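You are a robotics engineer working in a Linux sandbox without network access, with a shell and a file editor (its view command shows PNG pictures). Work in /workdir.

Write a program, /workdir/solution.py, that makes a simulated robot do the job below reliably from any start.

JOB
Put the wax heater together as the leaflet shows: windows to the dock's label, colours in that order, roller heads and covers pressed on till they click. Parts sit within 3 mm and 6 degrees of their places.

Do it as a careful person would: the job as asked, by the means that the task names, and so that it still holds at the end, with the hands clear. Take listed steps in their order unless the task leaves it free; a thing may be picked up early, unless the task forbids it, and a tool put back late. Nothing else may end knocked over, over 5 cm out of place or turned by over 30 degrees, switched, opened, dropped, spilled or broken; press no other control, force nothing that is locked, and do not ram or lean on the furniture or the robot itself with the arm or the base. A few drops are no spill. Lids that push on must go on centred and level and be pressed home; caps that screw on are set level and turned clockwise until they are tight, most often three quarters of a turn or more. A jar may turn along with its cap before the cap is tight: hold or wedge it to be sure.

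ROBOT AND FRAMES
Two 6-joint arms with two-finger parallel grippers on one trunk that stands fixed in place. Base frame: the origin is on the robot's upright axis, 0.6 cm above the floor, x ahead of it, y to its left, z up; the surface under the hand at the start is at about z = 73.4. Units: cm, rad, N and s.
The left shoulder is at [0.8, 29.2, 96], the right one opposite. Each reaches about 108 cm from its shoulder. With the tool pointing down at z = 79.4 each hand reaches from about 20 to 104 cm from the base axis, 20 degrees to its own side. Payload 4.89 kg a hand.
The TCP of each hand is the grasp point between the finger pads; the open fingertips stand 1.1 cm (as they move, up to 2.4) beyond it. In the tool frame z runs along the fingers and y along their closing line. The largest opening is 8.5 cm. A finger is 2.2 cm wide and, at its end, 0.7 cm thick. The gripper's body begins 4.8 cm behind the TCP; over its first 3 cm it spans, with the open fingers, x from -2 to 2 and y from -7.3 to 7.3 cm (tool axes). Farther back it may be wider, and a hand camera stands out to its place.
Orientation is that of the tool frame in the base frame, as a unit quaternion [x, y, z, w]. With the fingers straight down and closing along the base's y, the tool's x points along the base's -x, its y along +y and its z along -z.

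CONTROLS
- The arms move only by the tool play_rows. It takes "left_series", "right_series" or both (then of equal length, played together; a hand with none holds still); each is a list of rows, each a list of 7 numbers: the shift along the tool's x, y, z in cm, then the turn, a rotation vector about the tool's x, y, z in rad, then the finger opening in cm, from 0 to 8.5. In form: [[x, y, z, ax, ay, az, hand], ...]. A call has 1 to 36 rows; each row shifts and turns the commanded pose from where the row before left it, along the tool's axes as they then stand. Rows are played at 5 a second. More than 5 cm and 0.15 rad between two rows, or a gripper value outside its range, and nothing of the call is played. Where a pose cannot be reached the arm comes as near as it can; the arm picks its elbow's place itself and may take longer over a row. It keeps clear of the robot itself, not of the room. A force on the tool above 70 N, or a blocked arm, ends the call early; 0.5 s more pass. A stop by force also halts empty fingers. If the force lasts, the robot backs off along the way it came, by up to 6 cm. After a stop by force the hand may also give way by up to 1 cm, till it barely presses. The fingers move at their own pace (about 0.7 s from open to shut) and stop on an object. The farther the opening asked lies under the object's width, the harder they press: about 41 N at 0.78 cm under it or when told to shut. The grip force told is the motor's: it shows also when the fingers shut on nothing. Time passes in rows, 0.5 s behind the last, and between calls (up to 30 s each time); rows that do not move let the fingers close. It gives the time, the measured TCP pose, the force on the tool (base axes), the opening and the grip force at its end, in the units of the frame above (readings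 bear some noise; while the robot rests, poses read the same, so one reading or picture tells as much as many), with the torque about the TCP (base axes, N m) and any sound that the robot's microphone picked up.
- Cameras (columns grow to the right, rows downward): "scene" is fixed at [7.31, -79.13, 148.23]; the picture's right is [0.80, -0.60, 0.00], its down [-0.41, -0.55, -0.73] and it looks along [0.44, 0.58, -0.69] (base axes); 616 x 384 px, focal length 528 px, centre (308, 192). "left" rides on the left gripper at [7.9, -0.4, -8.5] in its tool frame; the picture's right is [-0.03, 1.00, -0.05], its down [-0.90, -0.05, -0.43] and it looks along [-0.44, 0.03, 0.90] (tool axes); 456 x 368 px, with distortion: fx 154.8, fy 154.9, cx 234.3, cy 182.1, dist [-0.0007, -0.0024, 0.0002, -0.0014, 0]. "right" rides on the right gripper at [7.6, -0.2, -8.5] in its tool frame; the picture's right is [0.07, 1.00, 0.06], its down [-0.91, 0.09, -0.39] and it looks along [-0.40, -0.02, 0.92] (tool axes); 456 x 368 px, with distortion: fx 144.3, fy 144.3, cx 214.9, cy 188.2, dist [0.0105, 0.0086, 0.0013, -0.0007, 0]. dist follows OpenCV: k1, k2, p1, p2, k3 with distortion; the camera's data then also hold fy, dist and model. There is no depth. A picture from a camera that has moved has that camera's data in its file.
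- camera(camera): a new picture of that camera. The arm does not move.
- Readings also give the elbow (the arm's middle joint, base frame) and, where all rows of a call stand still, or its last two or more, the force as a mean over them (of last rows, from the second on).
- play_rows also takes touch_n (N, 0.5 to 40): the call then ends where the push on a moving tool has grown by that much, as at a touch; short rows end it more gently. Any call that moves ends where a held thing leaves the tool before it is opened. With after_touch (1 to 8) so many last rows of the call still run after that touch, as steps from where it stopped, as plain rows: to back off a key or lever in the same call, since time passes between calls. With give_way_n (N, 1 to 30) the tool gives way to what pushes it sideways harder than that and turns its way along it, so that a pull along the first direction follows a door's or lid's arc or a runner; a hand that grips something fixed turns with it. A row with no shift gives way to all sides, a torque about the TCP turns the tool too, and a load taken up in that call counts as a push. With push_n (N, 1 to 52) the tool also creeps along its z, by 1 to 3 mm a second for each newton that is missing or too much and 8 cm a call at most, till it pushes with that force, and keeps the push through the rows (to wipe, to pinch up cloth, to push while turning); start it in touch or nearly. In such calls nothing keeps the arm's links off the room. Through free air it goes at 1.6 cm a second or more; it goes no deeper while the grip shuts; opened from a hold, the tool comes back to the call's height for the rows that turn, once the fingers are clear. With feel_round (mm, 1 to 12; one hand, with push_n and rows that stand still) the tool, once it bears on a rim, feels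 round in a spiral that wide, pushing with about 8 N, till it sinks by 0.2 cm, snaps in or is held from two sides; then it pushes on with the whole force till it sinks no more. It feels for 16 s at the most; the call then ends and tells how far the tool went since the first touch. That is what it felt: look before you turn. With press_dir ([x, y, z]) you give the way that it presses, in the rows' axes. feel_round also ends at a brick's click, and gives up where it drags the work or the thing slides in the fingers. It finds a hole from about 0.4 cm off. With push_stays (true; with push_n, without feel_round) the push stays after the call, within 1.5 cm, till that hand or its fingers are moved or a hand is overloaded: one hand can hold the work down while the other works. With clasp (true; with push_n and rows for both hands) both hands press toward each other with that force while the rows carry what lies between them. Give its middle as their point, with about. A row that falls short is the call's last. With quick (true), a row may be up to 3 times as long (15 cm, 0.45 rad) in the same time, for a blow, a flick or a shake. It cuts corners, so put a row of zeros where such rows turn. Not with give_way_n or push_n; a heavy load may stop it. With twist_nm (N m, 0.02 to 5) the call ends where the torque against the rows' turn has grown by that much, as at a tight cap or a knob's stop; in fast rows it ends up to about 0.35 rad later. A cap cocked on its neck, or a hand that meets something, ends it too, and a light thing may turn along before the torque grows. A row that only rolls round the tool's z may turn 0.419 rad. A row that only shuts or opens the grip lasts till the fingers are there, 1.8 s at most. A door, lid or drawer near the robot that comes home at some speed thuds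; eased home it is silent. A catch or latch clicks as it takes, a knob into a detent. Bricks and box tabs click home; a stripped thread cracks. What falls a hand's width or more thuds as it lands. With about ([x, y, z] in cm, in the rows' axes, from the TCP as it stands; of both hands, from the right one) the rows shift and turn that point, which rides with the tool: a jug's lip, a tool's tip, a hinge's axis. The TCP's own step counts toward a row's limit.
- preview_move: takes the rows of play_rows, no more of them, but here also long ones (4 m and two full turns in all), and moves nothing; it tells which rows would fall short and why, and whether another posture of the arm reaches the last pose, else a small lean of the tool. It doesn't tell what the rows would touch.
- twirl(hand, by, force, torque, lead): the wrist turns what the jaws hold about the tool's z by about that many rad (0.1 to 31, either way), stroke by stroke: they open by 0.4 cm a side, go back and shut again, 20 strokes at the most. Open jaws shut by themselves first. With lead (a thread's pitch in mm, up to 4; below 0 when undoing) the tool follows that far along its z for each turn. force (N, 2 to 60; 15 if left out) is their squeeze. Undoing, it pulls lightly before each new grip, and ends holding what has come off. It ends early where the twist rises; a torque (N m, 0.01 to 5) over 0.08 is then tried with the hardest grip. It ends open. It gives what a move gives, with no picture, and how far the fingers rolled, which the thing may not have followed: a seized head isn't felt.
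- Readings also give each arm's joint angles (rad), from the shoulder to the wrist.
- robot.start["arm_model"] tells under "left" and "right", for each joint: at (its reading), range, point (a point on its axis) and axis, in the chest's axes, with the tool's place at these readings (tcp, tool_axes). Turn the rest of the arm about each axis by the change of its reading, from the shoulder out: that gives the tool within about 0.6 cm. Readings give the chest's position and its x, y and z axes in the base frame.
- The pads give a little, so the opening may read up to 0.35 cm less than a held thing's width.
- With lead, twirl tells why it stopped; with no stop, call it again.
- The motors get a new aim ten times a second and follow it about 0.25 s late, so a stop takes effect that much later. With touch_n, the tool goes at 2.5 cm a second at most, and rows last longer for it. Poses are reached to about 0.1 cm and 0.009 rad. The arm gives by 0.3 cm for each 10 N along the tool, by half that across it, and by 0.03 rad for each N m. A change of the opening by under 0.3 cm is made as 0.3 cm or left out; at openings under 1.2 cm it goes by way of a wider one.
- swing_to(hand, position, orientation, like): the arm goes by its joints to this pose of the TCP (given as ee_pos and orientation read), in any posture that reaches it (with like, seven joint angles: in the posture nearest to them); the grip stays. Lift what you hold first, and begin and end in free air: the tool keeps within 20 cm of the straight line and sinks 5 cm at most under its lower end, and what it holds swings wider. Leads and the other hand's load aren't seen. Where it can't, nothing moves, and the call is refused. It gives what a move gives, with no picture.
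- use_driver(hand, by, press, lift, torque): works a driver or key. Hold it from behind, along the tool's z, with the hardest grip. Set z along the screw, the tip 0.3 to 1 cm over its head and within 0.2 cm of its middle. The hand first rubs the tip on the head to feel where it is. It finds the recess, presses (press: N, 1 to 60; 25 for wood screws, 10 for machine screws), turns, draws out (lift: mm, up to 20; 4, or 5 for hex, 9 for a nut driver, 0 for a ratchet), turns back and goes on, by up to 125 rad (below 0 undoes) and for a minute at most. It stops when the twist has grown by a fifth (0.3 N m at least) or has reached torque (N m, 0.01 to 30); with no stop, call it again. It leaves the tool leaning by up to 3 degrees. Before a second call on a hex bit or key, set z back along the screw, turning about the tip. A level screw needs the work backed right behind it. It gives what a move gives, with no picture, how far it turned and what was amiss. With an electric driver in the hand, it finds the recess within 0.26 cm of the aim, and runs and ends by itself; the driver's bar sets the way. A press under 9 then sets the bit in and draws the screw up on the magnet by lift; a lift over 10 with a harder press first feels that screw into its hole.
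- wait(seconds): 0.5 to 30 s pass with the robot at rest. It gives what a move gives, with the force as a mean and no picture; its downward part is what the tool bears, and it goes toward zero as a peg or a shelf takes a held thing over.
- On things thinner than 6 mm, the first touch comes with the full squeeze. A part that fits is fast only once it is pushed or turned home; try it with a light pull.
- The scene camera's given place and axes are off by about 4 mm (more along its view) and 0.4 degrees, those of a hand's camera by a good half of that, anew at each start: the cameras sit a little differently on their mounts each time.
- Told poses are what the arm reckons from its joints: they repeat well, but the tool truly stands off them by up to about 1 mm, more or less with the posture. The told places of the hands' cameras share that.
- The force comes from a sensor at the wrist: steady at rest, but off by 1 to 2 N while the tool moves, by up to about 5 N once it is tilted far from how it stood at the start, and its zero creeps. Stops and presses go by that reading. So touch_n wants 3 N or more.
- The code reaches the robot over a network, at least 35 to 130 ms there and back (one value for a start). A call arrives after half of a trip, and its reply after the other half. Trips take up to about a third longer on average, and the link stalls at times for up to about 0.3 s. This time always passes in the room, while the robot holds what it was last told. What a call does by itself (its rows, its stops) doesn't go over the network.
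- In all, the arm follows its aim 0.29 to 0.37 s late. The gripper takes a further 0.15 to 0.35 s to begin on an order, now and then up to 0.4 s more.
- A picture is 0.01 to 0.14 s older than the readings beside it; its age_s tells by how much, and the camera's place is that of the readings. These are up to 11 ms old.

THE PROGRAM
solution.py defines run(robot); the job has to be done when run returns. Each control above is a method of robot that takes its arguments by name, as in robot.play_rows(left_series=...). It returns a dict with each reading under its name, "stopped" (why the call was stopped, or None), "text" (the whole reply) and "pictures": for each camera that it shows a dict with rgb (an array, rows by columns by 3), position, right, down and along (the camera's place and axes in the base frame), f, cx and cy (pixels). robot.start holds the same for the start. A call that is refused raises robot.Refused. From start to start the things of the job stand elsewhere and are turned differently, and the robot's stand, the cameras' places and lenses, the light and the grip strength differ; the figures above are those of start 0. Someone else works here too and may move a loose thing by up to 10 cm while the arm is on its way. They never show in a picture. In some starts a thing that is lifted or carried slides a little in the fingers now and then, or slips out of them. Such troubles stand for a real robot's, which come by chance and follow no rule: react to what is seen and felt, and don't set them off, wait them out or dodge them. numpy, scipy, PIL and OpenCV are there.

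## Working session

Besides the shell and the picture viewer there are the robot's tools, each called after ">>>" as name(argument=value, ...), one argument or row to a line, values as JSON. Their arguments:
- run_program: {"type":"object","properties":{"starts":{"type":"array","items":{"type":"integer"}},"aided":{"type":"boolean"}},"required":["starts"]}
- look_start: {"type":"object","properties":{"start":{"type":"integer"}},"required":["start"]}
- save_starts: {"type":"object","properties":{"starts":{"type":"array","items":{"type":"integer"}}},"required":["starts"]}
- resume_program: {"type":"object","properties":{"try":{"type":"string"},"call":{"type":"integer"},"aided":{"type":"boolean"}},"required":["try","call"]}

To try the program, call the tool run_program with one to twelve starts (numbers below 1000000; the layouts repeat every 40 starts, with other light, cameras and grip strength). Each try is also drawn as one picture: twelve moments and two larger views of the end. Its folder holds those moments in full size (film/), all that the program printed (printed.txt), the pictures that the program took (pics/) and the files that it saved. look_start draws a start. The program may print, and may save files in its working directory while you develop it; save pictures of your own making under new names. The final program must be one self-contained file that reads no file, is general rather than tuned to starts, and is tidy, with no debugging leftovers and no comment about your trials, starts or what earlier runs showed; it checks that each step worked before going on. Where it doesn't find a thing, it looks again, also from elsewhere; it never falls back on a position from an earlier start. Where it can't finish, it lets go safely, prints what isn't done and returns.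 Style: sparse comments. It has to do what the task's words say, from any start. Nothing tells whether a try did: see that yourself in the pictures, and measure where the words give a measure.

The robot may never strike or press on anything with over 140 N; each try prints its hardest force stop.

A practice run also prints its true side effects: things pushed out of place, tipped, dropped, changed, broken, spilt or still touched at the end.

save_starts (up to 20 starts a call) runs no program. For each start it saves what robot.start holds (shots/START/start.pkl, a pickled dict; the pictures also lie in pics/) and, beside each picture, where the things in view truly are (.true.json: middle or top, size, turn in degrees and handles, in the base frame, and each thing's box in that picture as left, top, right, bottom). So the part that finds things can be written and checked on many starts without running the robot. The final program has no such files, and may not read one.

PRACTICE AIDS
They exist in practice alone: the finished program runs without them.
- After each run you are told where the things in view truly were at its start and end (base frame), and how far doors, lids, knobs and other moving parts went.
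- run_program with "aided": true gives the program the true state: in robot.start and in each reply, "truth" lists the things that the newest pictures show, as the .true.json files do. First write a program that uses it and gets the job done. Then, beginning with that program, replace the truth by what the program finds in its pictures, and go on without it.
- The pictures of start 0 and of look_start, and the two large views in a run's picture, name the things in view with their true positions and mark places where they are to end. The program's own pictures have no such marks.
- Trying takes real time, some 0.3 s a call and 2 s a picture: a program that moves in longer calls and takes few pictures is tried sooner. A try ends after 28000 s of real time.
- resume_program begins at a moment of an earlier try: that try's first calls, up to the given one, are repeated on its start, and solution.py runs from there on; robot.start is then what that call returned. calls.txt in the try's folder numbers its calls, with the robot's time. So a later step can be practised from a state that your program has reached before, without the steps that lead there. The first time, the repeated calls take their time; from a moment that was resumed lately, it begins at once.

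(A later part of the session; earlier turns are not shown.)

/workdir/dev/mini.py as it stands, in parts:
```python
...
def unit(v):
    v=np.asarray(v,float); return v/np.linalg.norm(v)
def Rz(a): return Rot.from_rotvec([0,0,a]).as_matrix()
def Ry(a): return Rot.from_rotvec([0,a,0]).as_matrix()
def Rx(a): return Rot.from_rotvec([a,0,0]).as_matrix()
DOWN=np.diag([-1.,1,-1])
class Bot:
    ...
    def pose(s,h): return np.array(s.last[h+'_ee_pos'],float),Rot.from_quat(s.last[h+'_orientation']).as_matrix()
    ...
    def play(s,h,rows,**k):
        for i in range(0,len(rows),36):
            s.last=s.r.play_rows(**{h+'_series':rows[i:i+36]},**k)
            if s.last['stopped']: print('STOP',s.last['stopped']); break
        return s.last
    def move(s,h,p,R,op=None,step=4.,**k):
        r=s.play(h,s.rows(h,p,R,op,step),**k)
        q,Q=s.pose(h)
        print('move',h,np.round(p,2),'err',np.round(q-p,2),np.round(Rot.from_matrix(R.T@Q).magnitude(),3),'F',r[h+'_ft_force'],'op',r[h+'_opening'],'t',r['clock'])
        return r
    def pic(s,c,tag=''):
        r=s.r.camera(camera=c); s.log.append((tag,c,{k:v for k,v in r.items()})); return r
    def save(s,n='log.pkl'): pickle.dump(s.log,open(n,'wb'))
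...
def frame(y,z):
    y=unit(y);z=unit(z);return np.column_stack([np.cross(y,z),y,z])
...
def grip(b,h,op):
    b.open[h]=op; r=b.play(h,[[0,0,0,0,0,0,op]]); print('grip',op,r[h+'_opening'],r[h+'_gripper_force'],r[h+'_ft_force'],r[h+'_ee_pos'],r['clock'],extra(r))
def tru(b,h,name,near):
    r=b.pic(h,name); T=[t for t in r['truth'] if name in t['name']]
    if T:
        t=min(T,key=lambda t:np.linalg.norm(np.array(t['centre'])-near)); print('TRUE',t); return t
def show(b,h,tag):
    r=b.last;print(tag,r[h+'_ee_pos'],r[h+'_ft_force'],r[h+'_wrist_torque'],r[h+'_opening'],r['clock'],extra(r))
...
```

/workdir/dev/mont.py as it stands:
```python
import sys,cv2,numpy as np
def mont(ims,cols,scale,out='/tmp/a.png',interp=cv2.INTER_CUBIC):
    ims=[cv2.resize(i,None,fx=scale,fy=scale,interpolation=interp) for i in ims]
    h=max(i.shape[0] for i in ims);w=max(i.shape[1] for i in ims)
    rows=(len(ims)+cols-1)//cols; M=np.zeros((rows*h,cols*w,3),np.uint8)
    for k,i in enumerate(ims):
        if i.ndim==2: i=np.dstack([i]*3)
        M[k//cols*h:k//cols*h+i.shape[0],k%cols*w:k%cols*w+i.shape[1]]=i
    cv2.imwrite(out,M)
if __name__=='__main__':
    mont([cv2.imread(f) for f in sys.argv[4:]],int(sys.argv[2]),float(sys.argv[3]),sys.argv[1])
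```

View /tmp/a.png

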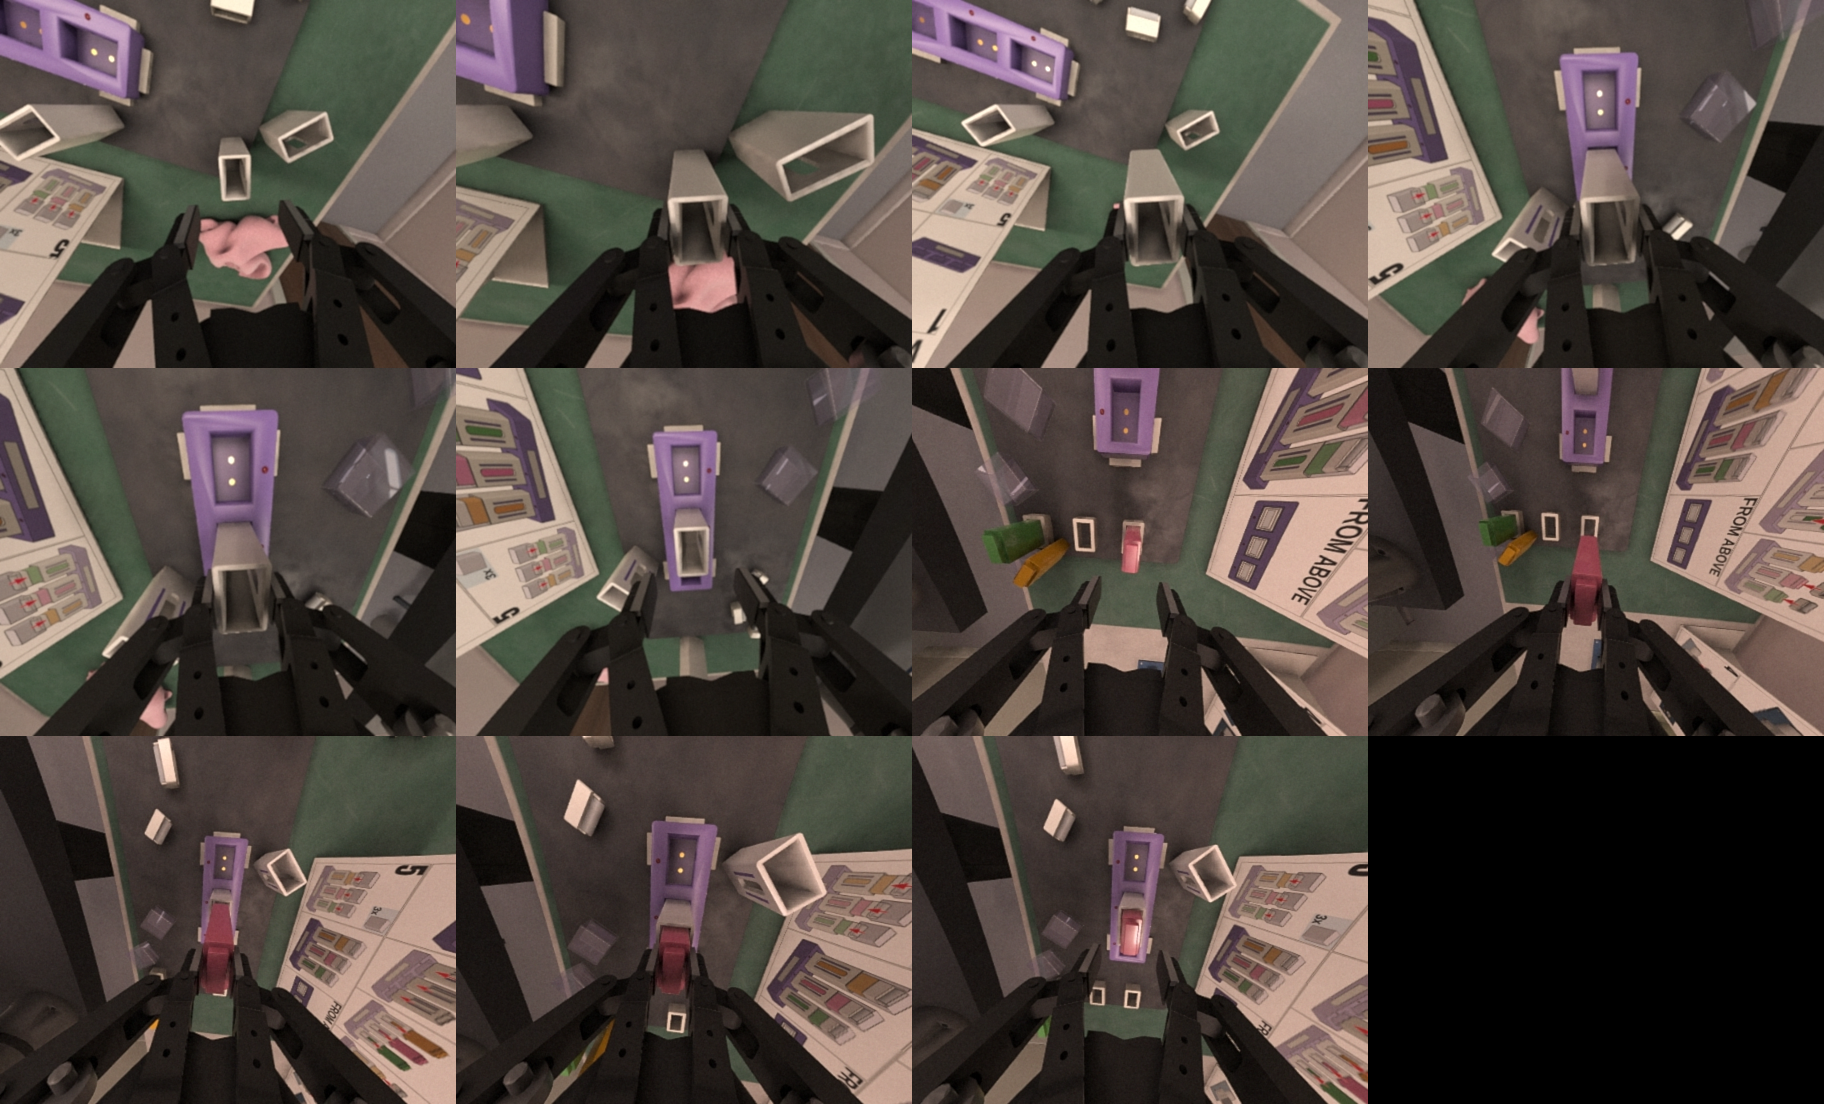

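```bash
cd /workdir; cat >> dev/mini.py <<'E'
BASE={'left':(np.array([6,42,96.]),-13.4),'right':(np.array([6,-42,96.]),13.4)}
def wrist(h,p,z):
    B,side=BASE[h];c=p-24.2*z-B;ahead=np.sqrt(c[0]**2+c[1]**2-side**2);pan=np.arctan2(c[1],c[0])-np.arctan2(side,ahead)
    n=np.array([-np.sin(pan),np.cos(pan),0]);return -unit(np.cross(z,n))
def roll(h,p,R):
    x0=wrist(h,p,R[:,2]);return np.arctan2(np.cross(x0,R[:,0])@R[:,2],x0@R[:,0])
def travel(b,h,p,R,op=None):
    p=np.asarray(p,float);p0,R0=b.pose(h);r0,r1=roll(h,p0,R0),roll(h,p,R);op=b.open[h] if op is None else op;b.open[h]=op
    n=2
    while 1:
        rows=[];pc,Rc=p0,R0
        for t in np.linspace(0,1,n+1)[1:]:
            q=p0+t*(p-p0);z=unit(R0[:,2]*(1-t)+R[:,2]*t);x=Rot.from_rotvec(z*(r0+t*(r1-r0))).apply(wrist(h,q,z));Q=np.column_stack([x,np.cross(z,x),z])
            rows.append([*map(float,Rc.T@(q-pc)),*map(float,Rot.from_matrix(Rc.T@Q).as_rotvec()),float(op)]);pc,Rc=q,Q
        a=np.array(rows)
        if np.linalg.norm(a[:,:3],axis=1).max()<4.9 and np.linalg.norm(a[:,3:6],axis=1).max()<.148:break
        n+=1
    r=b.play(h,rows);q,Q=b.pose(h);print('travel',np.round(p,1),'roll',round(r1,2),r[h+'_joint angles'],np.round(q-p,2),np.round(Rot.from_matrix(R.T@Q).magnitude(),3),r['clock'])
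E
cat > dev/ex3.py <<'E'
def run(robot):
    b=Bot(robot); t0=time.time()
    D=Rz(np.radians(-88));o=np.array([50.8,-4.78,74.6]);slot=lambda k,z=0:o+D@[7.6*k,0,z]
    for h,name,c,yaw,phi,ty,tz,tip,op,zc in (('left','roller',[39.3,15.9,75.75],-78,30,-.35,-.35,2.17,6.3,14.85+1.45),('right','dust',[36.95,-11.7,76.3],58,35,-.7,.3,2.0,7.2,16.8+2.8)):
        c=np.array(c);P=Rz(np.radians(yaw))@Rx(np.pi/2);phi=np.radians(phi);d=np.array([0,-np.cos(phi),-np.sin(phi)])
        G=frame([-1,0,0],d);g=np.array([0,ty,tz])-tip*d
        R=P@G;p=c+P@g;print('x',R[:,0])
        travel(b,h,p+18*Z,R,op);b.move(h,p+4*Z,R);b.pic(h);b.move(h,p,R,step=1.5);b.pic(h);grip(b,h,0);b.move(h,p+22*Z,R);tru(b,h,name,c+22*Z)
        F=D@Rz(np.pi);R=F@G;p=slot(0,zc)+F@g
        travel(b,h,p+6*Z,R);b.move(h,p+.6*Z,R);tru(b,h,name,p);b.pic('scene')
        b.move(h,p-7*Z,R,step=.2,touch_n=5);show(b,h,'touch');tru(b,h,name,p)
        for f in (8,15,25,35,45):
            b.play(h,[[0,0,0,0,0,0,0]]*5,push_n=f,press_dir=[float(v) for v in R.T@-Z]);show(b,h,f'push{f}')
            if 'click' in b.last['text']: print(b.last.keys());break
        tru(b,h,name,p);grip(b,h,op-.5);b.move(h,b.pose(h)[0]+6*Z,R);tru(b,h,name,p);b.pic('scene')
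        b.move(h,b.pose(h)[0]+6*Z,R);R=frame(D[:,1]*(1 if h=='right' else -1),-Z);travel(b,h,slot(0,25),R,8.5);b.move(h,slot(0,21)-4*R[:,0],R);b.pic(h)
        travel(b,h,slot(0,24),DOWN);b.move(h,slot(0,19.5),DOWN);b.pic(h);b.move(h,slot(0,25),DOWN)
        travel(b,h,[45,42 if h=='left' else -42,108],DOWN);print('T',time.time()-t0)
    b.save()
E
cat dev/mini.py dev/ex3.py > solution.py
```

```text
(no output)
```

>>> resume_program(
  try="runs/005_start0",
  call=77,
  aided=true,
)

```text
start 0: the program ran to its end; ended at 230 s after 66 calls; force stops 0; side effects: none; picture: runs/006_start0/film.png
truly, at the start (base frame, cm): cartridge heater middle [59.4, 2.5, 79.9], turned -46.0 degrees; yellow wax cartridge middle [39.0, -33.5, 80.2], turned 54.0 degrees; cartridge heater middle [56.6, 22.7, 79.9], turned -156.0 degrees; pink wax cartridge middle [53.8, -29.1, 80.2], turned 91.0 degrees; cartridge heater middle [49.8, 28.5, 78.7], turned 141.0 degrees; green wax cartridge middle [35.8, -29.8, 80.2], turned -88.0 degrees; roller head middle [37.7, 7.4, 75.8], turned 58.0 degrees; dust cover middle [32.3, -21.7, 76.3], turned 34.0 degrees; roller head middle [39.3, 15.9, 75.8], turned -78.0 degrees; dust cover middle [32.1, -37.0, 75.9], turned 177.0 degrees; roller head middle [33.2, 22.4, 75.8], turned -8.0 degrees; dust cover middle [36.9, -11.7, 76.3], turned 58.0 degrees; heater dock middle [50.8, -4.7, 76.4], turned -88.0 degrees; black job board middle [46.3, -4.9, 75.1], turned -88.0 degrees; pump head middle [64.9, -82.0, 80.2], turned -88.0 degrees; wax heater leaflet middle [79.1, -14.7, 86.7], turned -87.0 degrees
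truly, at the end (base frame, cm): cartridge heater middle [59.4, 2.5, 79.9], turned -46.0 degrees; yellow wax cartridge middle [39.0, -33.5, 80.2], turned 54.0 degrees; cartridge heater middle [50.8, -4.7, 81.1], turned -88.0 degrees; pink wax cartridge middle [50.8, -4.6, 83.8], turned 92.0 degrees; cartridge heater middle [49.8, 28.5, 78.7], turned 141.0 degrees; green wax cartridge middle [35.8, -29.8, 80.2], turned -88.0 degrees; roller head middle [37.7, 7.4, 75.8], turned 58.0 degrees; dust cover middle [32.3, -21.7, 76.3], turned 34.0 degrees; roller head middle [50.8, -4.6, 90.1], turned 92.0 degrees; dust cover middle [32.1, -37.0, 75.9], turned 177.0 degrees; roller head middle [33.3, 22.4, 75.8], turned -8.0 degrees; dust cover middle [50.8, -4.7, 89.2], turned 92.0 degrees
.738] [-0.07 -0.01 -0.04] 0.003 189.1
move right [49.86 -4.81 96.25] err [0.08 0.04 0.05] 0.004 F [-0.8, 0.2, -3.2] op 5.59 t 190.4
TRUE {'name': 'dust cover', 'centre': [50.9, -4.7, 94.8], 'size': [5.6, 3.4, 5.6], 'yaw': 92.0, 'tilt': 1, 'foot_top_z': [92.0, 97.7]}
STOP stopped in row 31 (right hand): the force on the tool changed by as much as was asked; the commanded pose now lies on the row's line, as far along as the tool got
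move right [49.86 -4.81 88.65] err [0.02 0.01 2.17] 0.007 F [-1.2, 0.6, -2.1] op 5.59 t 197.6
touch [49.88, -4.8, 90.82] [-1.2, 0.6, -2.1] [-0.02, -0.41, -0.03] 5.59 197.6 stopped in row 31 (right hand): the force on the tool changed by as much as was asked; the commanded pose now lies on the row's line, as far along as the tool got
TRUE {'name': 'dust cover', 'centre': [50.9, -4.7, 89.3], 'size': [5.6, 3.4, 5.6], 'yaw': 92.0, 'tilt': 0, 'foot_top_z': [86.5, 92.2]}
push8 [49.84, -4.73, 90.79] [-1.5, -1.1, 8.5] [-0.17, -0.4, -0.05] 5.59 199.5 
push15 [49.84, -4.77, 90.77] [-2.0, 0.2, 15.0] [-0.1, -0.45, -0.05] 5.59 201.4 
push25 [49.81, -4.73, 90.66] [-1.6, -0.5, 22.4] [-0.28, -0.57, -0.12] 5.59 203.2 heard: snap
push35 [49.8, -4.71, 90.62] [-1.8, -1.2, 33.1] [-0.21, -0.63, -0.1] 5.59 205.1 
push45 [49.8, -4.75, 90.57] [-1.3, -0.2, 43.3] [-0.2, -0.9, -0.14] 5.59 206.9 
TRUE {'name': 'dust cover', 'centre': [50.8, -4.7, 89.2], 'size': [5.6, 3.4, 5.6], 'yaw': 92.0, 'tilt': 0, 'foot_top_z': [86.4, 92.0]}
grip 6.7 6.67 0.1 [-1.5, 0.2, -2.6] [49.8, -4.75, 90.59] 209.9 
move right [49.8  -4.75 96.59] err [ 0.22  0.05 -1.98] 0.028 F [-1.3, 0.3, -3.3] op 6.67 t 211.1
TRUE {'name': 'dust cover', 'centre': [50.8, -4.7, 89.2], 'size': [5.6, 3.4, 5.6], 'yaw': 92.0, 'tilt': 0, 'foot_top_z': [86.4, 92.0]}
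move right [ 50.02  -4.7  100.61] err [ 0.07 -0.04  0.02] 0.007 F [-1.0, -0.2, -3.5] op 6.67 t 212.6
travel [50.8 -4.8 99.6] roll 2.0 [0.461, 0.234, 0.0, 1.689, 1.927, 1.569, 1.995] [-0.01  0.03 -0.01] 0.003 220.3
move right [50.94 -8.78 95.6 ] err [-0.01 -0.   -0.01] 0.003 F [0.0, 0.7, 0.5] op 8.53 t 221.5
travel [50.8 -4.8 98.6] roll 0.46 [0.461, 0.244, 0.0, 1.705, 1.95, 1.569, 0.461] [ 0.01  0.03 -0.06] 0.002 224.7
move right [50.8  -4.78 94.1 ] err [ 0.02 -0.05  0.03] 0.003 F [0.1, 0.1, 1.6] op 8.53 t 225.9
move right [50.8  -4.78 99.6 ] err [-0.01  0.03 -0.05] 0.009 F [-0.1, -0.1, 0.6] op 8.53 t 227.3
travel [ 45. -42. 108.] roll -0.35 [-0.354, -0.297, 0.0, 1.983, 1.686, 1.562, -0.356] [-0.06  0.04 -0.08] 0.009 229.8
T 134.94426345825195
```

```bash
cd /workdir; d=$(ls -d runs/* | tail -n1); grep -v "^move" $d/printed.txt| cut -c1-230 | head -n 24 ; tail -n 1 $d/calls.txt; ls $d/pics/*t.png; python3 dev/mont.py /tmp/a.png 4 1 $(ls $d/pics/*t.png | tail -n 18 | sed '5d;14d')
```

```text
x [-0.84710067 -0.18005681 -0.5       ]
travel [38.6 15.7 95.3] roll -0.7 [0.557, -0.145, 0.0, 2.426, 2.674, 1.925, 0.696] [-0.    0.03  0.07] 0.001 122.6
grip 0 4.67 41.0 [1.2, 1.0, 1.6] [38.53, 15.78, 77.23] 128.3 
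TRUE {'name': 'roller head', 'centre': [39.2, 15.8, 97.8], 'size': [4.7, 2.3, 2.9], 'yaw': -78.0, 'tilt': 90, 'foot_top_z': [96.7, 99.0]}
travel [49.3 -4.8 97.6] roll 2.57 [0.873, 0.496, 0.0, 1.991, 3.311, 2.327, -2.574] [ 0.16  0.01 -0.05] 0.005 136.4
TRUE {'name': 'roller head', 'centre': [50.7, -4.7, 91.5], 'size': [4.7, 2.3, 2.9], 'yaw': 92.0, 'tilt': 0, 'foot_top_z': [90.0, 92.9]}
STOP stopped in row 7 (left hand): the force on the tool changed by as much as was asked; the commanded pose now lies on the row's line, as far along as the tool got
touch [49.23, -4.81, 91.52] [2.6, 0.7, 2.2] [-0.08, 0.33, -0.15] 4.67 140.0 stopped in row 7 (left hand): the force on the tool changed by as much as was asked; the commanded pose now lies on the row's line, as far along as the to
TRUE {'name': 'roller head', 'centre': [50.8, -4.7, 90.8], 'size': [4.7, 2.3, 2.9], 'yaw': 92.0, 'tilt': 0, 'foot_top_z': [89.3, 92.3]}
push8 [49.22, -4.81, 91.5] [3.0, 1.0, 6.8] [-0.12, 0.25, -0.19] 4.67 142.0 
push15 [49.19, -4.8, 91.47] [2.9, 1.4, 13.2] [-0.15, 0.12, -0.19] 4.67 143.9 
push25 [49.14, -4.81, 91.25] [1.5, 2.1, 20.8] [-0.07, 0.09, -0.21] 4.67 145.7 
push35 [49.13, -4.84, 91.07] [1.8, 1.7, 34.2] [-0.04, -0.06, -0.16] 4.67 147.5 
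push45 [49.12, -4.82, 90.66] [2.2, 2.0, 42.9] [0.07, -0.06, -0.2] 4.72 149.4 heard: snap
TRUE {'name': 'roller head', 'centre': [50.6, -4.8, 90.0], 'size': [4.7, 2.3, 2.9], 'yaw': 92.0, 'tilt': 0, 'foot_top_z': [88.6, 91.5]}
grip 5.8 5.81 0.1 [2.3, 0.9, 1.3] [49.1, -4.84, 90.69] 152.0 
TRUE {'name': 'roller head', 'centre': [50.7, -4.8, 90.1], 'size': [4.7, 2.3, 2.9], 'yaw': 92.0, 'tilt': 0, 'foot_top_z': [88.6, 91.5]}
travel [50.8 -4.8 99.6] roll -2.2 [0.6, 0.384, 0.0, 1.485, 1.871, 1.578, 2.204] [ 0.02 -0.01  0.03] 0.008 162.8
travel [50.8 -4.8 98.6] roll -0.6 [0.599, 0.393, 0.0, 1.504, 1.897, 1.571, 0.599] [ 0.    0.01 -0.1 ] 0.0 167.2
travel [ 45.  42. 108.] roll 0.35 [-0.356, -0.291, 0.0, 1.979, 1.686, 1.562, -0.361] [ 0.11  0.01 -0.1 ] 0.01 172.8
T 67.54056406021118
x [ 0.69468033 -0.43408445 -0.57357644]
travel [ 38.2 -12.5  95.2] roll -2.49 [0.19, 0.094, 0.0, 1.972, 1.592, 1.169, -2.494] [ 0.   -0.03  0.05] 0.004 177.4
grip 0 5.59 40.6 [-0.1, -0.2, 1.3] [38.13, -12.44, 77.27] 183.1 
143 229.8 s play_rows
runs/006_start0/pics/099_left.png
runs/006_start0/pics/101_left.png
runs/006_start0/pics/105_left.png
runs/006_start0/pics/109_left.png
runs/006_start0/pics/112_left.png
runs/006_start0/pics/119_left.png
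runs/006_start0/pics/122_left.png
runs/006_start0/pics/129_left.png
runs/006_start0/pics/132_left.png
runs/006_start0/pics/138_right.png
runs/006_start0/pics/140_right.png
runs/006_start0/pics/144_right.png
runs/006_start0/pics/147_right.png
runs/006_start0/pics/150_right.png
runs/006_start0/pics/157_right.png
runs/006_start0/pics/160_right.png
runs/006_start0/pics/165_right.png
runs/006_start0/pics/169_right.png
```

View /tmp/a.png

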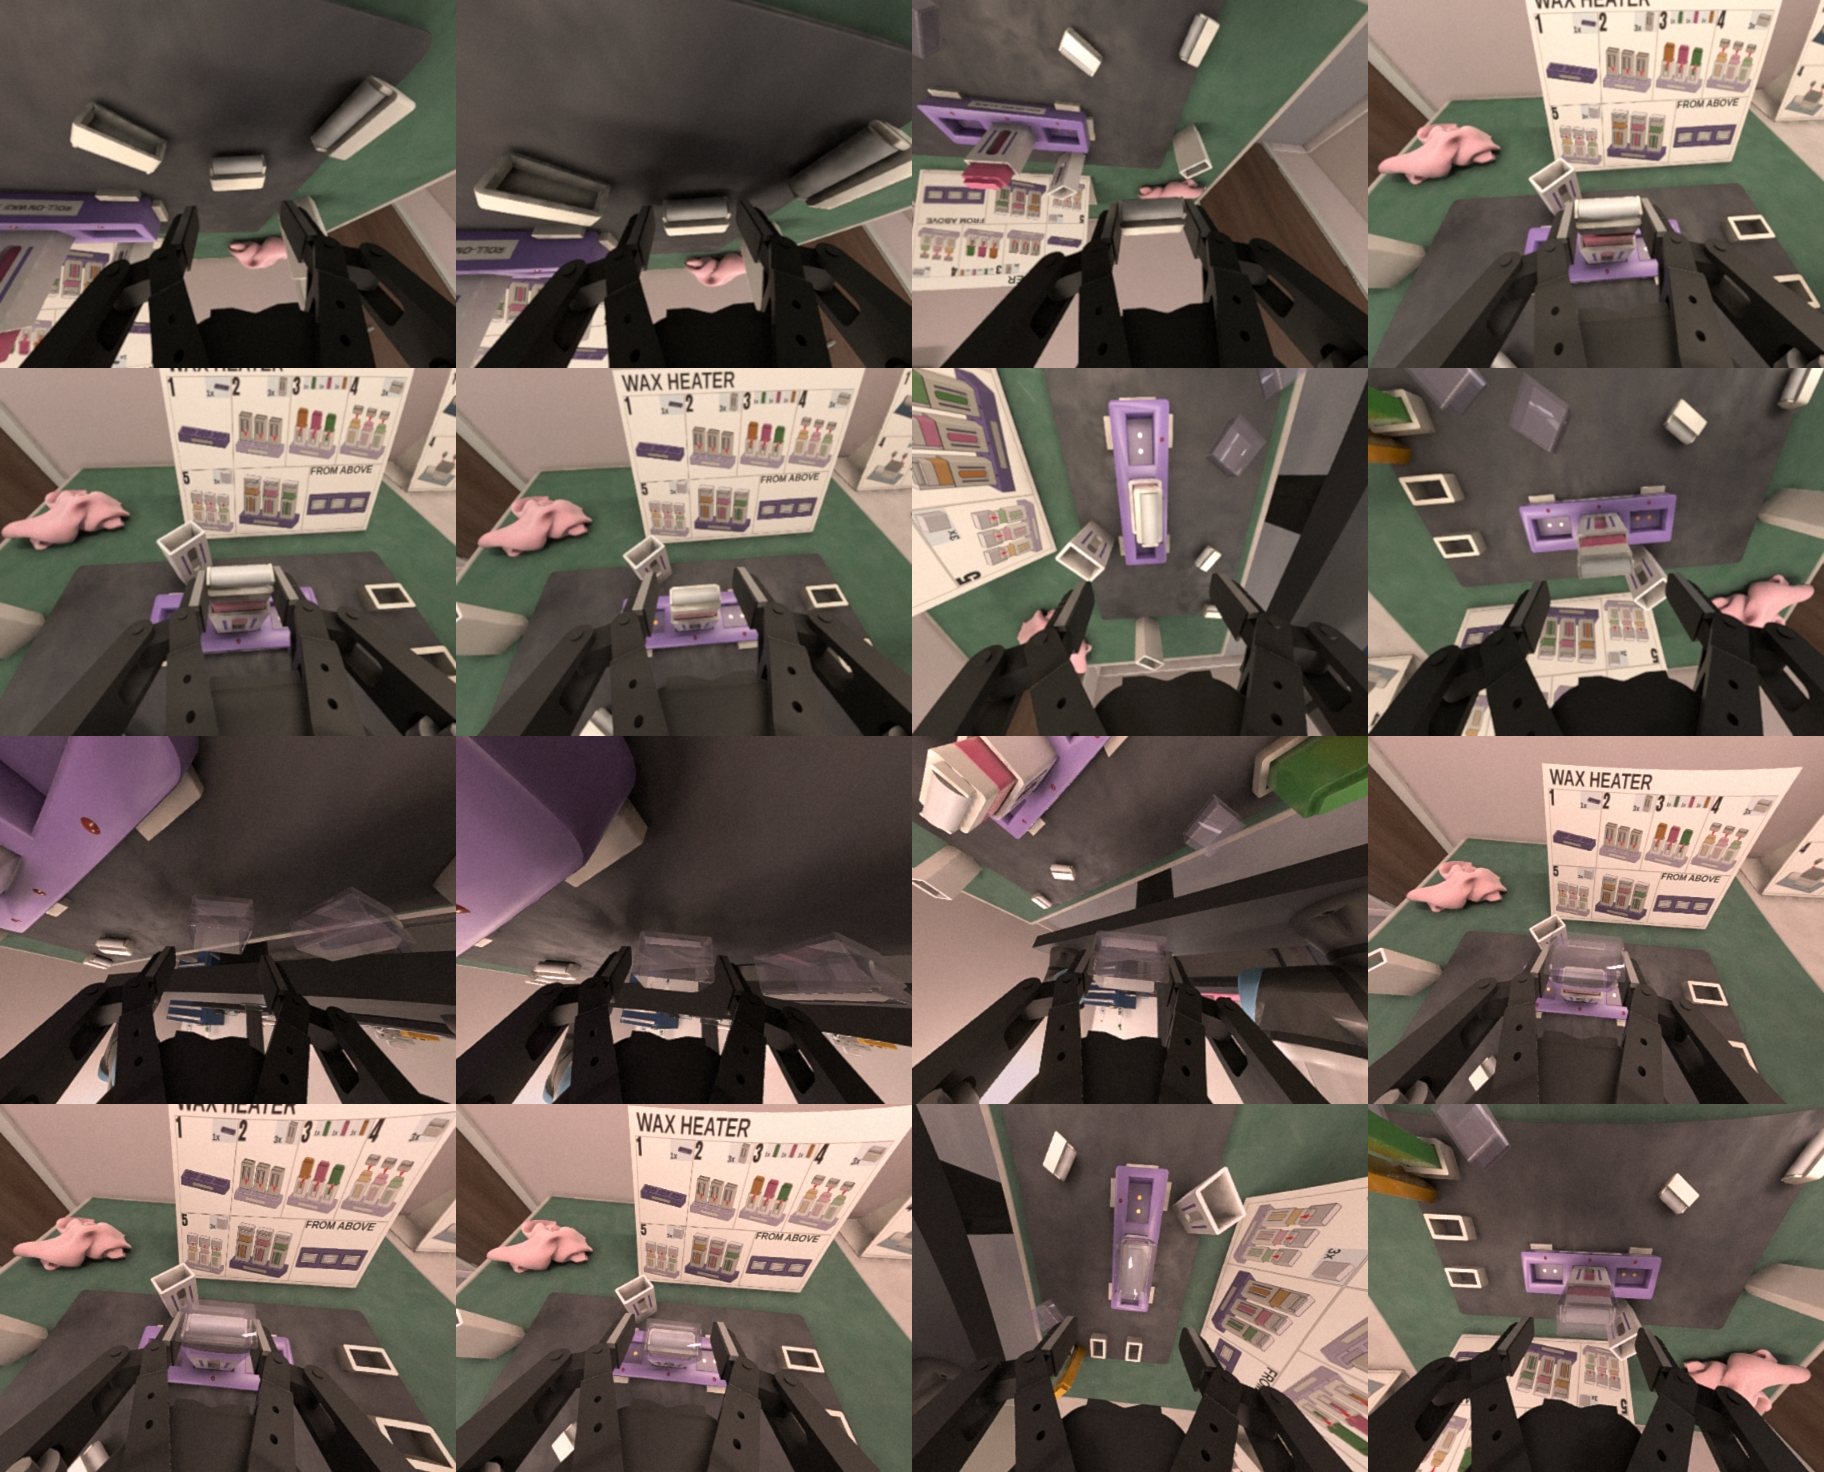

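```bash
cd /workdir; mkdir -p src data
cat > dev/ex4.py <<'E'
def reach(h,p,R):
    B,side=BASE[h];z=R[:,2];c=p-24.2*z-B;ahead=np.sqrt(max(1,c[0]**2+c[1]**2-side**2));pan=np.arctan2(c[1],c[0])-np.arctan2(side,ahead)
    n=np.array([-np.sin(pan),np.cos(pan),0]);return np.linalg.norm(c-side*n-10*unit(np.cross(z,n)))
def run(robot):
    b=Bot(robot); t0=time.time(); out=[]
    def pic(c,tag):
        r=robot.camera(camera=c); out.append(dict(tag=tag,cam=c,pic=r['pictures'][c],truth=r['truth'],state={k:v for k,v in b.last.items() if k not in('pictures','truth','text')})); return r['truth']
    def go(h,p,R):
        travel(b,h,p,R); b.play(h,[[0,0,0,0,0,0,8.5]])
    T=list(robot.start['truth'])
    for h,s in(('left',1),('right',-1)):
        p,R=b.pose(h); b.move(h,[p[0],p[1],112],R)
    for h,s in(('left',1),('right',-1)):
        go(h,[56,s*26,112],DOWN);T+=pic(h,'first')
    d=[t for t in T if t['name']=='heater dock'][0];D=Rz(np.radians(d['yaw']));o=np.array(d['centre'])-1.8*Z
    travel(b,'right',[42,-58,112],Rz(-.4)@DOWN)
    for h,s in(('left',-1),('right',1)):
        def look(x,y,z,yaw,tilt,tag):
            while 1:
                R=D@Rz(np.pi/2+np.radians(yaw))@Ry(-np.radians(tilt))@DOWN;p=o+D@[x,y,z]-R@[7.8,0,-8.5]
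                if reach(h,p,R)<79:break
                y-=1;tilt+=2.5 if yaw==0 else 0
            go(h,p,R);pic(h,tag)
        for x,y in((38,-19),(38,3),(22,3),(22,-19),(6,-19),(6,3)): look(s*x,y,31,0,-5,'survey')
        look(0,-13,22,0,20,'dock')
        look(s*3,0,25,s*75,0,'dock')
        look(-s*3,0,25,-s*75,0,'dock')
        travel(b,h,[42,-s*58,112],Rz(-s*.4)@DOWN)
    pic('scene','survey')
    pickle.dump(out,open('log.pkl','wb'));print('T',time.time()-t0)
E
cat dev/mini.py dev/ex4.py | sed "s/;print('travel'.*$//; s/^        print('move'.*$//" > solution.py
```

```text
(no output)
```

>>> run_program(
  starts=[40,41,42,43],
  aided=true,
)

```text
start 40: the program ran to its end; ended at 71 s after 66 calls; force stops 0; side effects: none; picture: runs/007_start40/film.png
truly, at the start (base frame, cm): cartridge heater middle [59.4, 2.5, 80.2], turned -46.0 degrees; yellow wax cartridge middle [39.0, -33.5, 80.6], turned 54.0 degrees; cartridge heater middle [56.6, 22.7, 80.2], turned -156.0 degrees; pink wax cartridge middle [53.8, -29.1, 80.6], turned 91.0 degrees; cartridge heater middle [49.8, 28.5, 79.0], turned 141.0 degrees; green wax cartridge middle [35.8, -29.8, 80.6], turned -88.0 degrees; roller head middle [37.7, 7.4, 76.1], turned 58.0 degrees; dust cover middle [32.3, -21.7, 76.6], turned 34.0 degrees; roller head middle [39.3, 15.9, 76.1], turned -78.0 degrees; dust cover middle [32.1, -37.0, 76.2], turned 177.0 degrees; roller head middle [33.2, 22.4, 76.1], turned -8.0 degrees; dust cover middle [36.9, -11.7, 76.6], turned 58.0 degrees; heater dock middle [50.8, -4.7, 76.7], turned -88.0 degrees; black job board middle [46.3, -4.9, 75.4], turned -88.0 degrees; wax heater leaflet middle [79.1, -14.7, 87.0], turned -87.0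 degrees; towel middle [75.3, 32.3, 76.2], its own corners [[85.3, 36.1, 76.0], [81.7, 26.0, 74.0], [82.0, 27.1, 74.6], [68.9, 44.6, 74.9]], 23% lying open
truly, at the end (base frame, cm): cartridge heater middle [59.4, 2.5, 80.2], turned -46.0 degrees; yellow wax cartridge middle [39.0, -33.5, 80.6], turned 54.0 degrees; cartridge heater middle [56.6, 22.7, 80.2], turned -156.0 degrees; pink wax cartridge middle [53.8, -29.1, 80.6], turned 91.0 degrees; cartridge heater middle [49.8, 28.5, 79.0], turned 141.0 degrees; green wax cartridge middle [35.8, -29.8, 80.6], turned -88.0 degrees; roller head middle [37.7, 7.4, 76.1], turned 58.0 degrees; dust cover middle [32.3, -21.7, 76.6], turned 34.0 degrees; roller head middle [39.3, 15.9, 76.1], turned -78.0 degrees; dust cover middle [32.1, -37.0, 76.2], turned 177.0 degrees; roller head middle [33.2, 22.4, 76.1], turned -8.0 degrees; dust cover middle [36.9, -11.7, 76.6], turned 58.0 degrees
T 57.69614934921265

start 41: the program ran to its end; ended at 76 s after 66 calls; force stops 0; side effects: none; picture: runs/007_start41/film.png
truly, at the start (base frame, cm): cartridge heater middle [73.9, 24.9, 80.5], turned 56.0 degrees; yellow wax cartridge middle [93.9, -16.0, 80.8], turned 119.0 degrees; cartridge heater middle [59.4, 18.6, 80.5], turned 106.0 degrees; pink wax cartridge middle [90.8, -19.9, 80.8], turned -76.0 degrees; cartridge heater middle [64.5, 28.9, 80.5], turned 78.0 degrees; green wax cartridge middle [81.6, -32.6, 79.6], turned 89.0 degrees; roller head middle [86.6, 8.4, 76.3], turned 179.0 degrees; dust cover middle [60.5, 2.8, 76.9], turned 31.0 degrees; roller head middle [50.0, 25.0, 75.1], turned -59.0 degrees; dust cover middle [74.5, -10.0, 76.9], turned -64.0 degrees; roller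 head middle [85.6, -9.6, 76.3], turned -157.0 degrees; dust cover middle [64.4, 10.6, 76.9], turned 153.0 degrees; towel middle [84.2, 48.5, 76.4], its own corners [[91.3, 56.4, 76.2], [92.9, 45.8, 74.3], [92.6, 47.0, 74.8], [72.8, 56.3, 75.1]], 23% lying open; heater dock middle [79.9, 4.2, 77.0], turned -60.0 degrees; black job board middle [76.0, 2.0, 75.7], turned -60.0 degrees
truly, at the end (base frame, cm): cartridge heater middle [73.9, 24.9, 80.5], turned 56.0 degrees; yellow wax cartridge middle [93.9, -16.0, 80.8], turned 119.0 degrees; cartridge heater middle [59.4, 18.6, 80.5], turned 106.0 degrees; pink wax cartridge middle [90.8, -19.9, 80.8], turned -76.0 degrees; cartridge heater middle [64.5, 28.9, 80.5], turned 78.0 degrees; green wax cartridge middle [81.6, -32.6, 79.6], turned 89.0 degrees; roller head middle [86.6, 8.4, 76.3], turned 179.0 degrees; dust cover middle [60.5, 2.8, 76.9], turned 31.0 degrees; roller head middle [50.0, 25.0, 75.1], turned -59.0 degrees; dust cover middle [74.5, -10.0, 76.9], turned -64.0 degrees; roller head middle [85.6, -9.6, 76.3], turned -157.0 degrees; dust cover middle [64.4, 10.6, 76.9], turned 153.0 degrees
T 58.18695831298828

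start 42: the program ran to its end; ended at 71 s after 66 calls; force stops 0; side effects: none; picture: runs/007_start42/film.png
truly, at the start (base frame, cm): cartridge heater middle [44.3, -0.7, 81.4], turned 175.0 degrees; yellow wax cartridge middle [61.5, -39.7, 76.0], turned -180.0 degrees; cartridge heater middle [75.2, 10.9, 81.4], turned -97.0 degrees; pink wax cartridge middle [67.2, -38.3, 76.0], turned -174.0 degrees; cartridge heater middle [66.4, 32.8, 80.2], turned 131.0 degrees; green wax cartridge middle [45.2, -42.1, 76.0], turned -15.0 degrees; roller head middle [53.3, 29.0, 77.2], turned -48.0 degrees; dust cover middle [51.4, 13.0, 77.8], turned 162.0 degrees; roller head middle [68.1, -19.9, 77.2], turned 64.0 degrees; dust cover middle [48.7, -8.3, 78.9], turned 84.0 degrees; roller head middle [75.0, 26.4, 77.2], turned 111.0 degrees; dust cover middle [74.3, -22.8, 77.8], turned 22.0 degrees; heater dock middle [65.3, -1.2, 77.9], turned -91.0 degrees; black job board middle [60.8, -1.2, 76.6], turned -91.0 degrees; towel middle [91.8, 34.4, 77.3], its own corners [[102.0, 37.6, 77.1], [97.9, 27.7, 75.2], [98.2, 28.8, 75.7], [86.1, 47.0, 76.0]], 23% lying open
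truly, at the end (base frame, cm): cartridge heater middle [44.3, -0.7, 81.4], turned 175.0 degrees; yellow wax cartridge middle [61.5, -39.7, 76.0], turned -180.0 degrees; cartridge heater middle [75.2, 10.9, 81.4], turned -97.0 degrees; pink wax cartridge middle [67.2, -38.3, 76.0], turned -174.0 degrees; cartridge heater middle [66.4, 32.8, 80.2], turned 131.0 degrees; green wax cartridge middle [45.2, -42.1, 76.0], turned -15.0 degrees; dust cover middle [51.4, 13.0, 77.8], turned 162.0 degrees; roller head middle [68.1, -19.9, 77.2], turned 64.0 degrees; dust cover middle [48.7, -8.3, 78.9], turned 84.0 degrees; roller head middle [75.0, 26.4, 77.2], turned 111.0 degrees; dust cover middle [74.3, -22.8, 77.8], turned 22.0 degrees
T 57.90008187294006

start 43: the program ran to its end; ended at 73 s after 66 calls; force stops 0; side effects: none; picture: runs/007_start43/film.png
truly, at the start (base frame, cm): cartridge heater middle [54.8, 28.4, 79.7], turned 17.0 degrees; yellow wax cartridge middle [49.6, -33.6, 78.8], turned 133.0 degrees; cartridge heater middle [71.2, 15.6, 79.7], turned -96.0 degrees; pink wax cartridge middle [57.3, -26.1, 80.0], turned 75.0 degrees; cartridge heater middle [66.3, 25.5, 79.7], turned 132.0 degrees; green wax cartridge middle [58.1, -35.6, 78.8], turned 150.0 degrees; roller head middle [71.2, -2.0, 75.5], turned -158.0 degrees; dust cover middle [43.5, 4.7, 76.1], turned -21.0 degrees; roller head middle [48.3, 13.4, 75.5], turned -38.0 degrees; dust cover middle [49.2, 20.4, 76.1], turned -31.0 degrees; roller head middle [73.5, 5.9, 75.5], turned 129.0 degrees; dust cover middle [51.4, -15.5, 76.1], turned 109.0 degrees; heater dock middle [61.7, -1.9, 76.2], turned -105.0 degrees; black job board middle [57.3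, -0.7, 74.9], turned -105.0 degrees; wax heater leaflet middle [89.3, -14.2, 86.5], turned -119.0 degrees; towel middle [96.0, 26.4, 75.7], its own corners [[106.6, 27.0, 75.4], [100.3, 18.4, 73.5], [100.9, 19.4, 74.1], [93.5, 39.9, 74.3]], 23% lying open
truly, at the end (base frame, cm): cartridge heater middle [54.8, 28.4, 79.7], turned 17.0 degrees; yellow wax cartridge middle [49.6, -33.6, 78.8], turned 133.0 degrees; cartridge heater middle [71.2, 15.6, 79.7], turned -96.0 degrees; pink wax cartridge middle [57.3, -26.1, 80.0], turned 75.0 degrees; cartridge heater middle [66.3, 25.5, 79.7], turned 132.0 degrees; green wax cartridge middle [58.1, -35.6, 78.8], turned 150.0 degrees; roller head middle [71.2, -2.0, 75.5], turned -158.0 degrees; dust cover middle [43.5, 4.7, 76.1], turned -21.0 degrees; roller head middle [48.3, 13.4, 75.5], turned -38.0 degrees; dust cover middle [49.2, 20.4, 76.1], turned -31.0 degrees; roller head middle [73.5, 5.9, 75.5], turned 129.0 degrees; dust cover middle [51.4, -15.5, 76.1], turned 109.0 degrees; pump head middle [52.4, -79.9, 80.0], turned -105.0 degrees
T 57.594300508499146
```

```bash
cd /workdir; cat > dev/stack0.py <<'E'
import sys;sys.path.insert(0,'dev')
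import pickle,numpy as np,cv2,warnings
warnings.simplefilter('ignore')
from mini import *
from mont import mont
def proj(p,P):
    Q=P-p['position'];z=Q@p['along'];z=np.maximum(z,.1);x=Q@p['right']/z;y=Q@p['down']/z
    bad=x*x+y*y>4
    if 'dist' in p:
        k1,k2,p1,p2,k3=p['dist'];r=x*x+y*y;g=1+k1*r+k2*r*r
        x,y=x*g+2*p1*x*y+p2*(r+2*x*x),y*g+p1*(r+2*y*y)+2*p2*x*y
    x[bad]=99
    return (x*p['f']+p['cx']).astype('f4'),(y*p.get('fy',p['f'])+p['cy']).astype('f4')
ims=[]
for s in (40,41,42):
    L=pickle.load(open(f'runs/007_start{s}/log.pkl','rb'))
    d=[t for l in L for t in l['truth'] if t['name']=='heater dock'][0];R=Rz(np.radians(d['yaw']));o=np.array(d['centre'])-1.8*Z
    M={c:cv2.erode((np.percentile([l['pic']['rgb'].max(2) for l in L if l['cam']==c],70,axis=0)>55).astype('u1'),np.ones((7,7))) for c in('left','right')}
    for z in (2.3,10.4):
        u,v=np.meshgrid(np.arange(-50,50,1/8),np.arange(17,-28,-1/8));P=np.dstack([u,v,u*0+z])@R.T+o;S=[]
        for l in L:
            if l['cam']=='scene':continue
            x,y=proj(l['pic'],P);im=cv2.remap(l['pic']['rgb'][...,::-1].astype('f4'),x,y,1);im[cv2.remap(M[l['cam']],x,y,0)==0]=np.nan;S.append(im)
        ims.append(np.nan_to_num(np.nanmedian(S,0)).astype('u1'))
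mont(ims,2,1)
E
python3 dev/stack0.py
```

```text
(no output)
```

View /tmp/a.png

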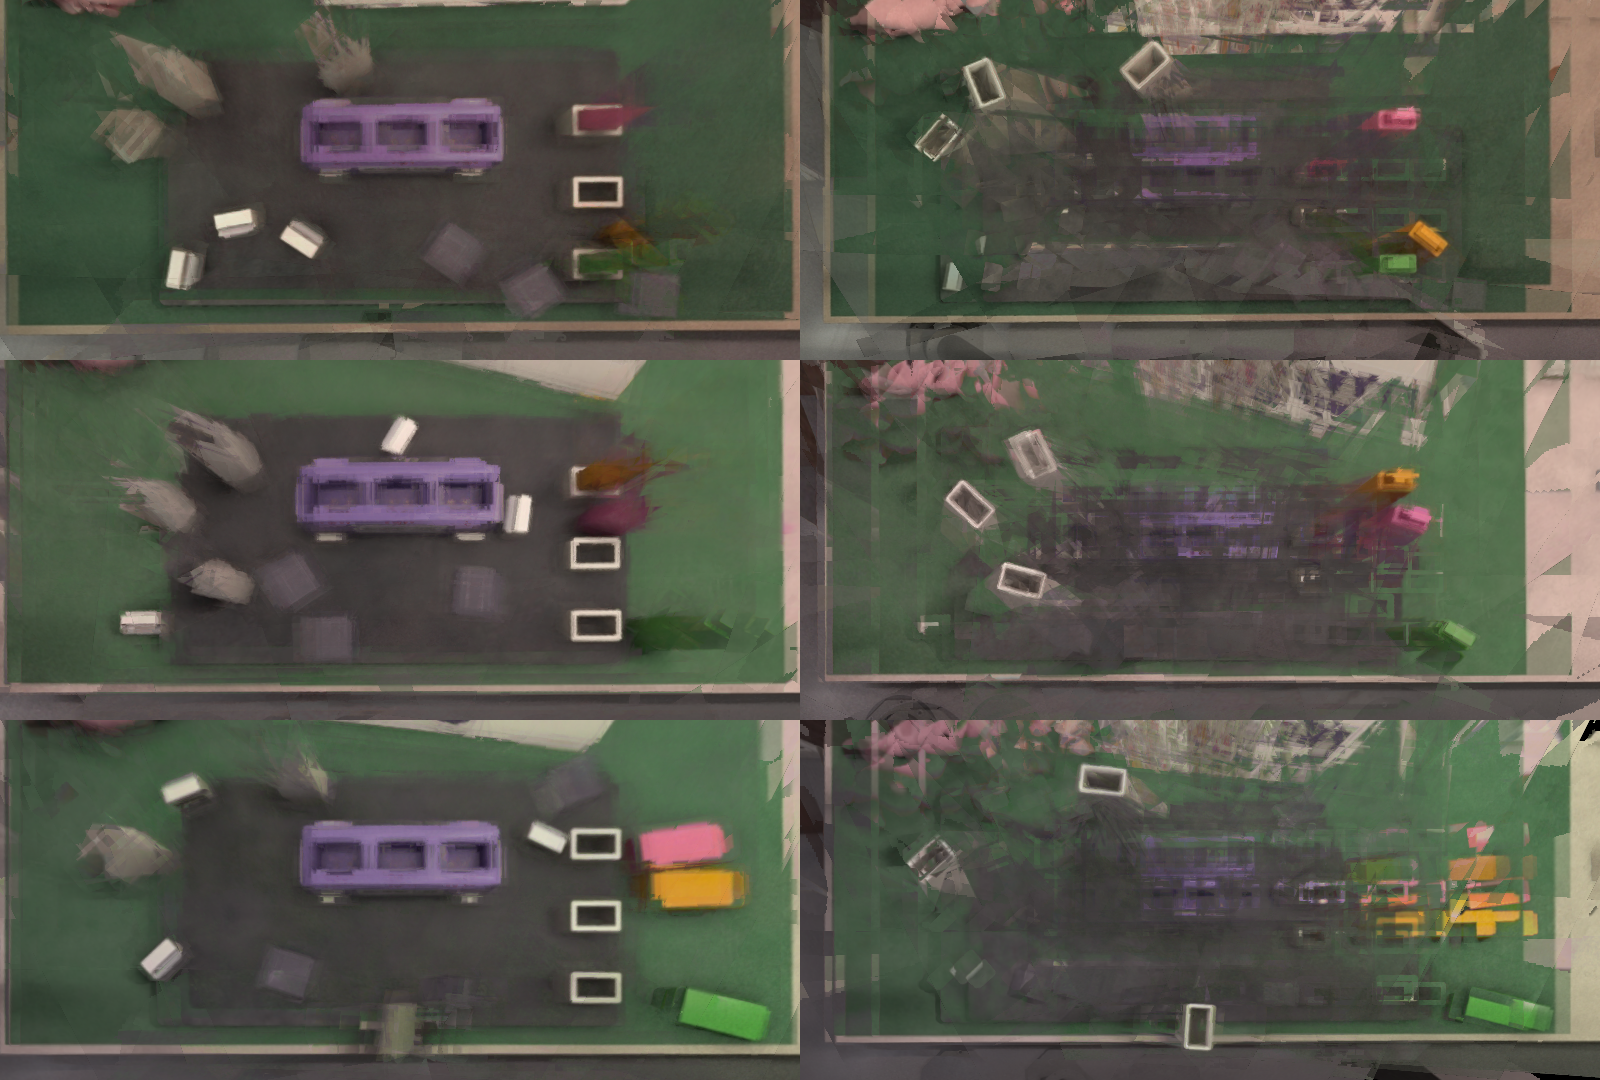

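```bash
cd /workdir; sed -i 's/((38,-19),(38,3),(22,3),(22,-19),(6,-19),(6,3))/((41,-20),(41,4),(24,4),(24,-20),(7,-20),(7,4))/' solution.py dev/ex4.py
```

```text
(no output)
```

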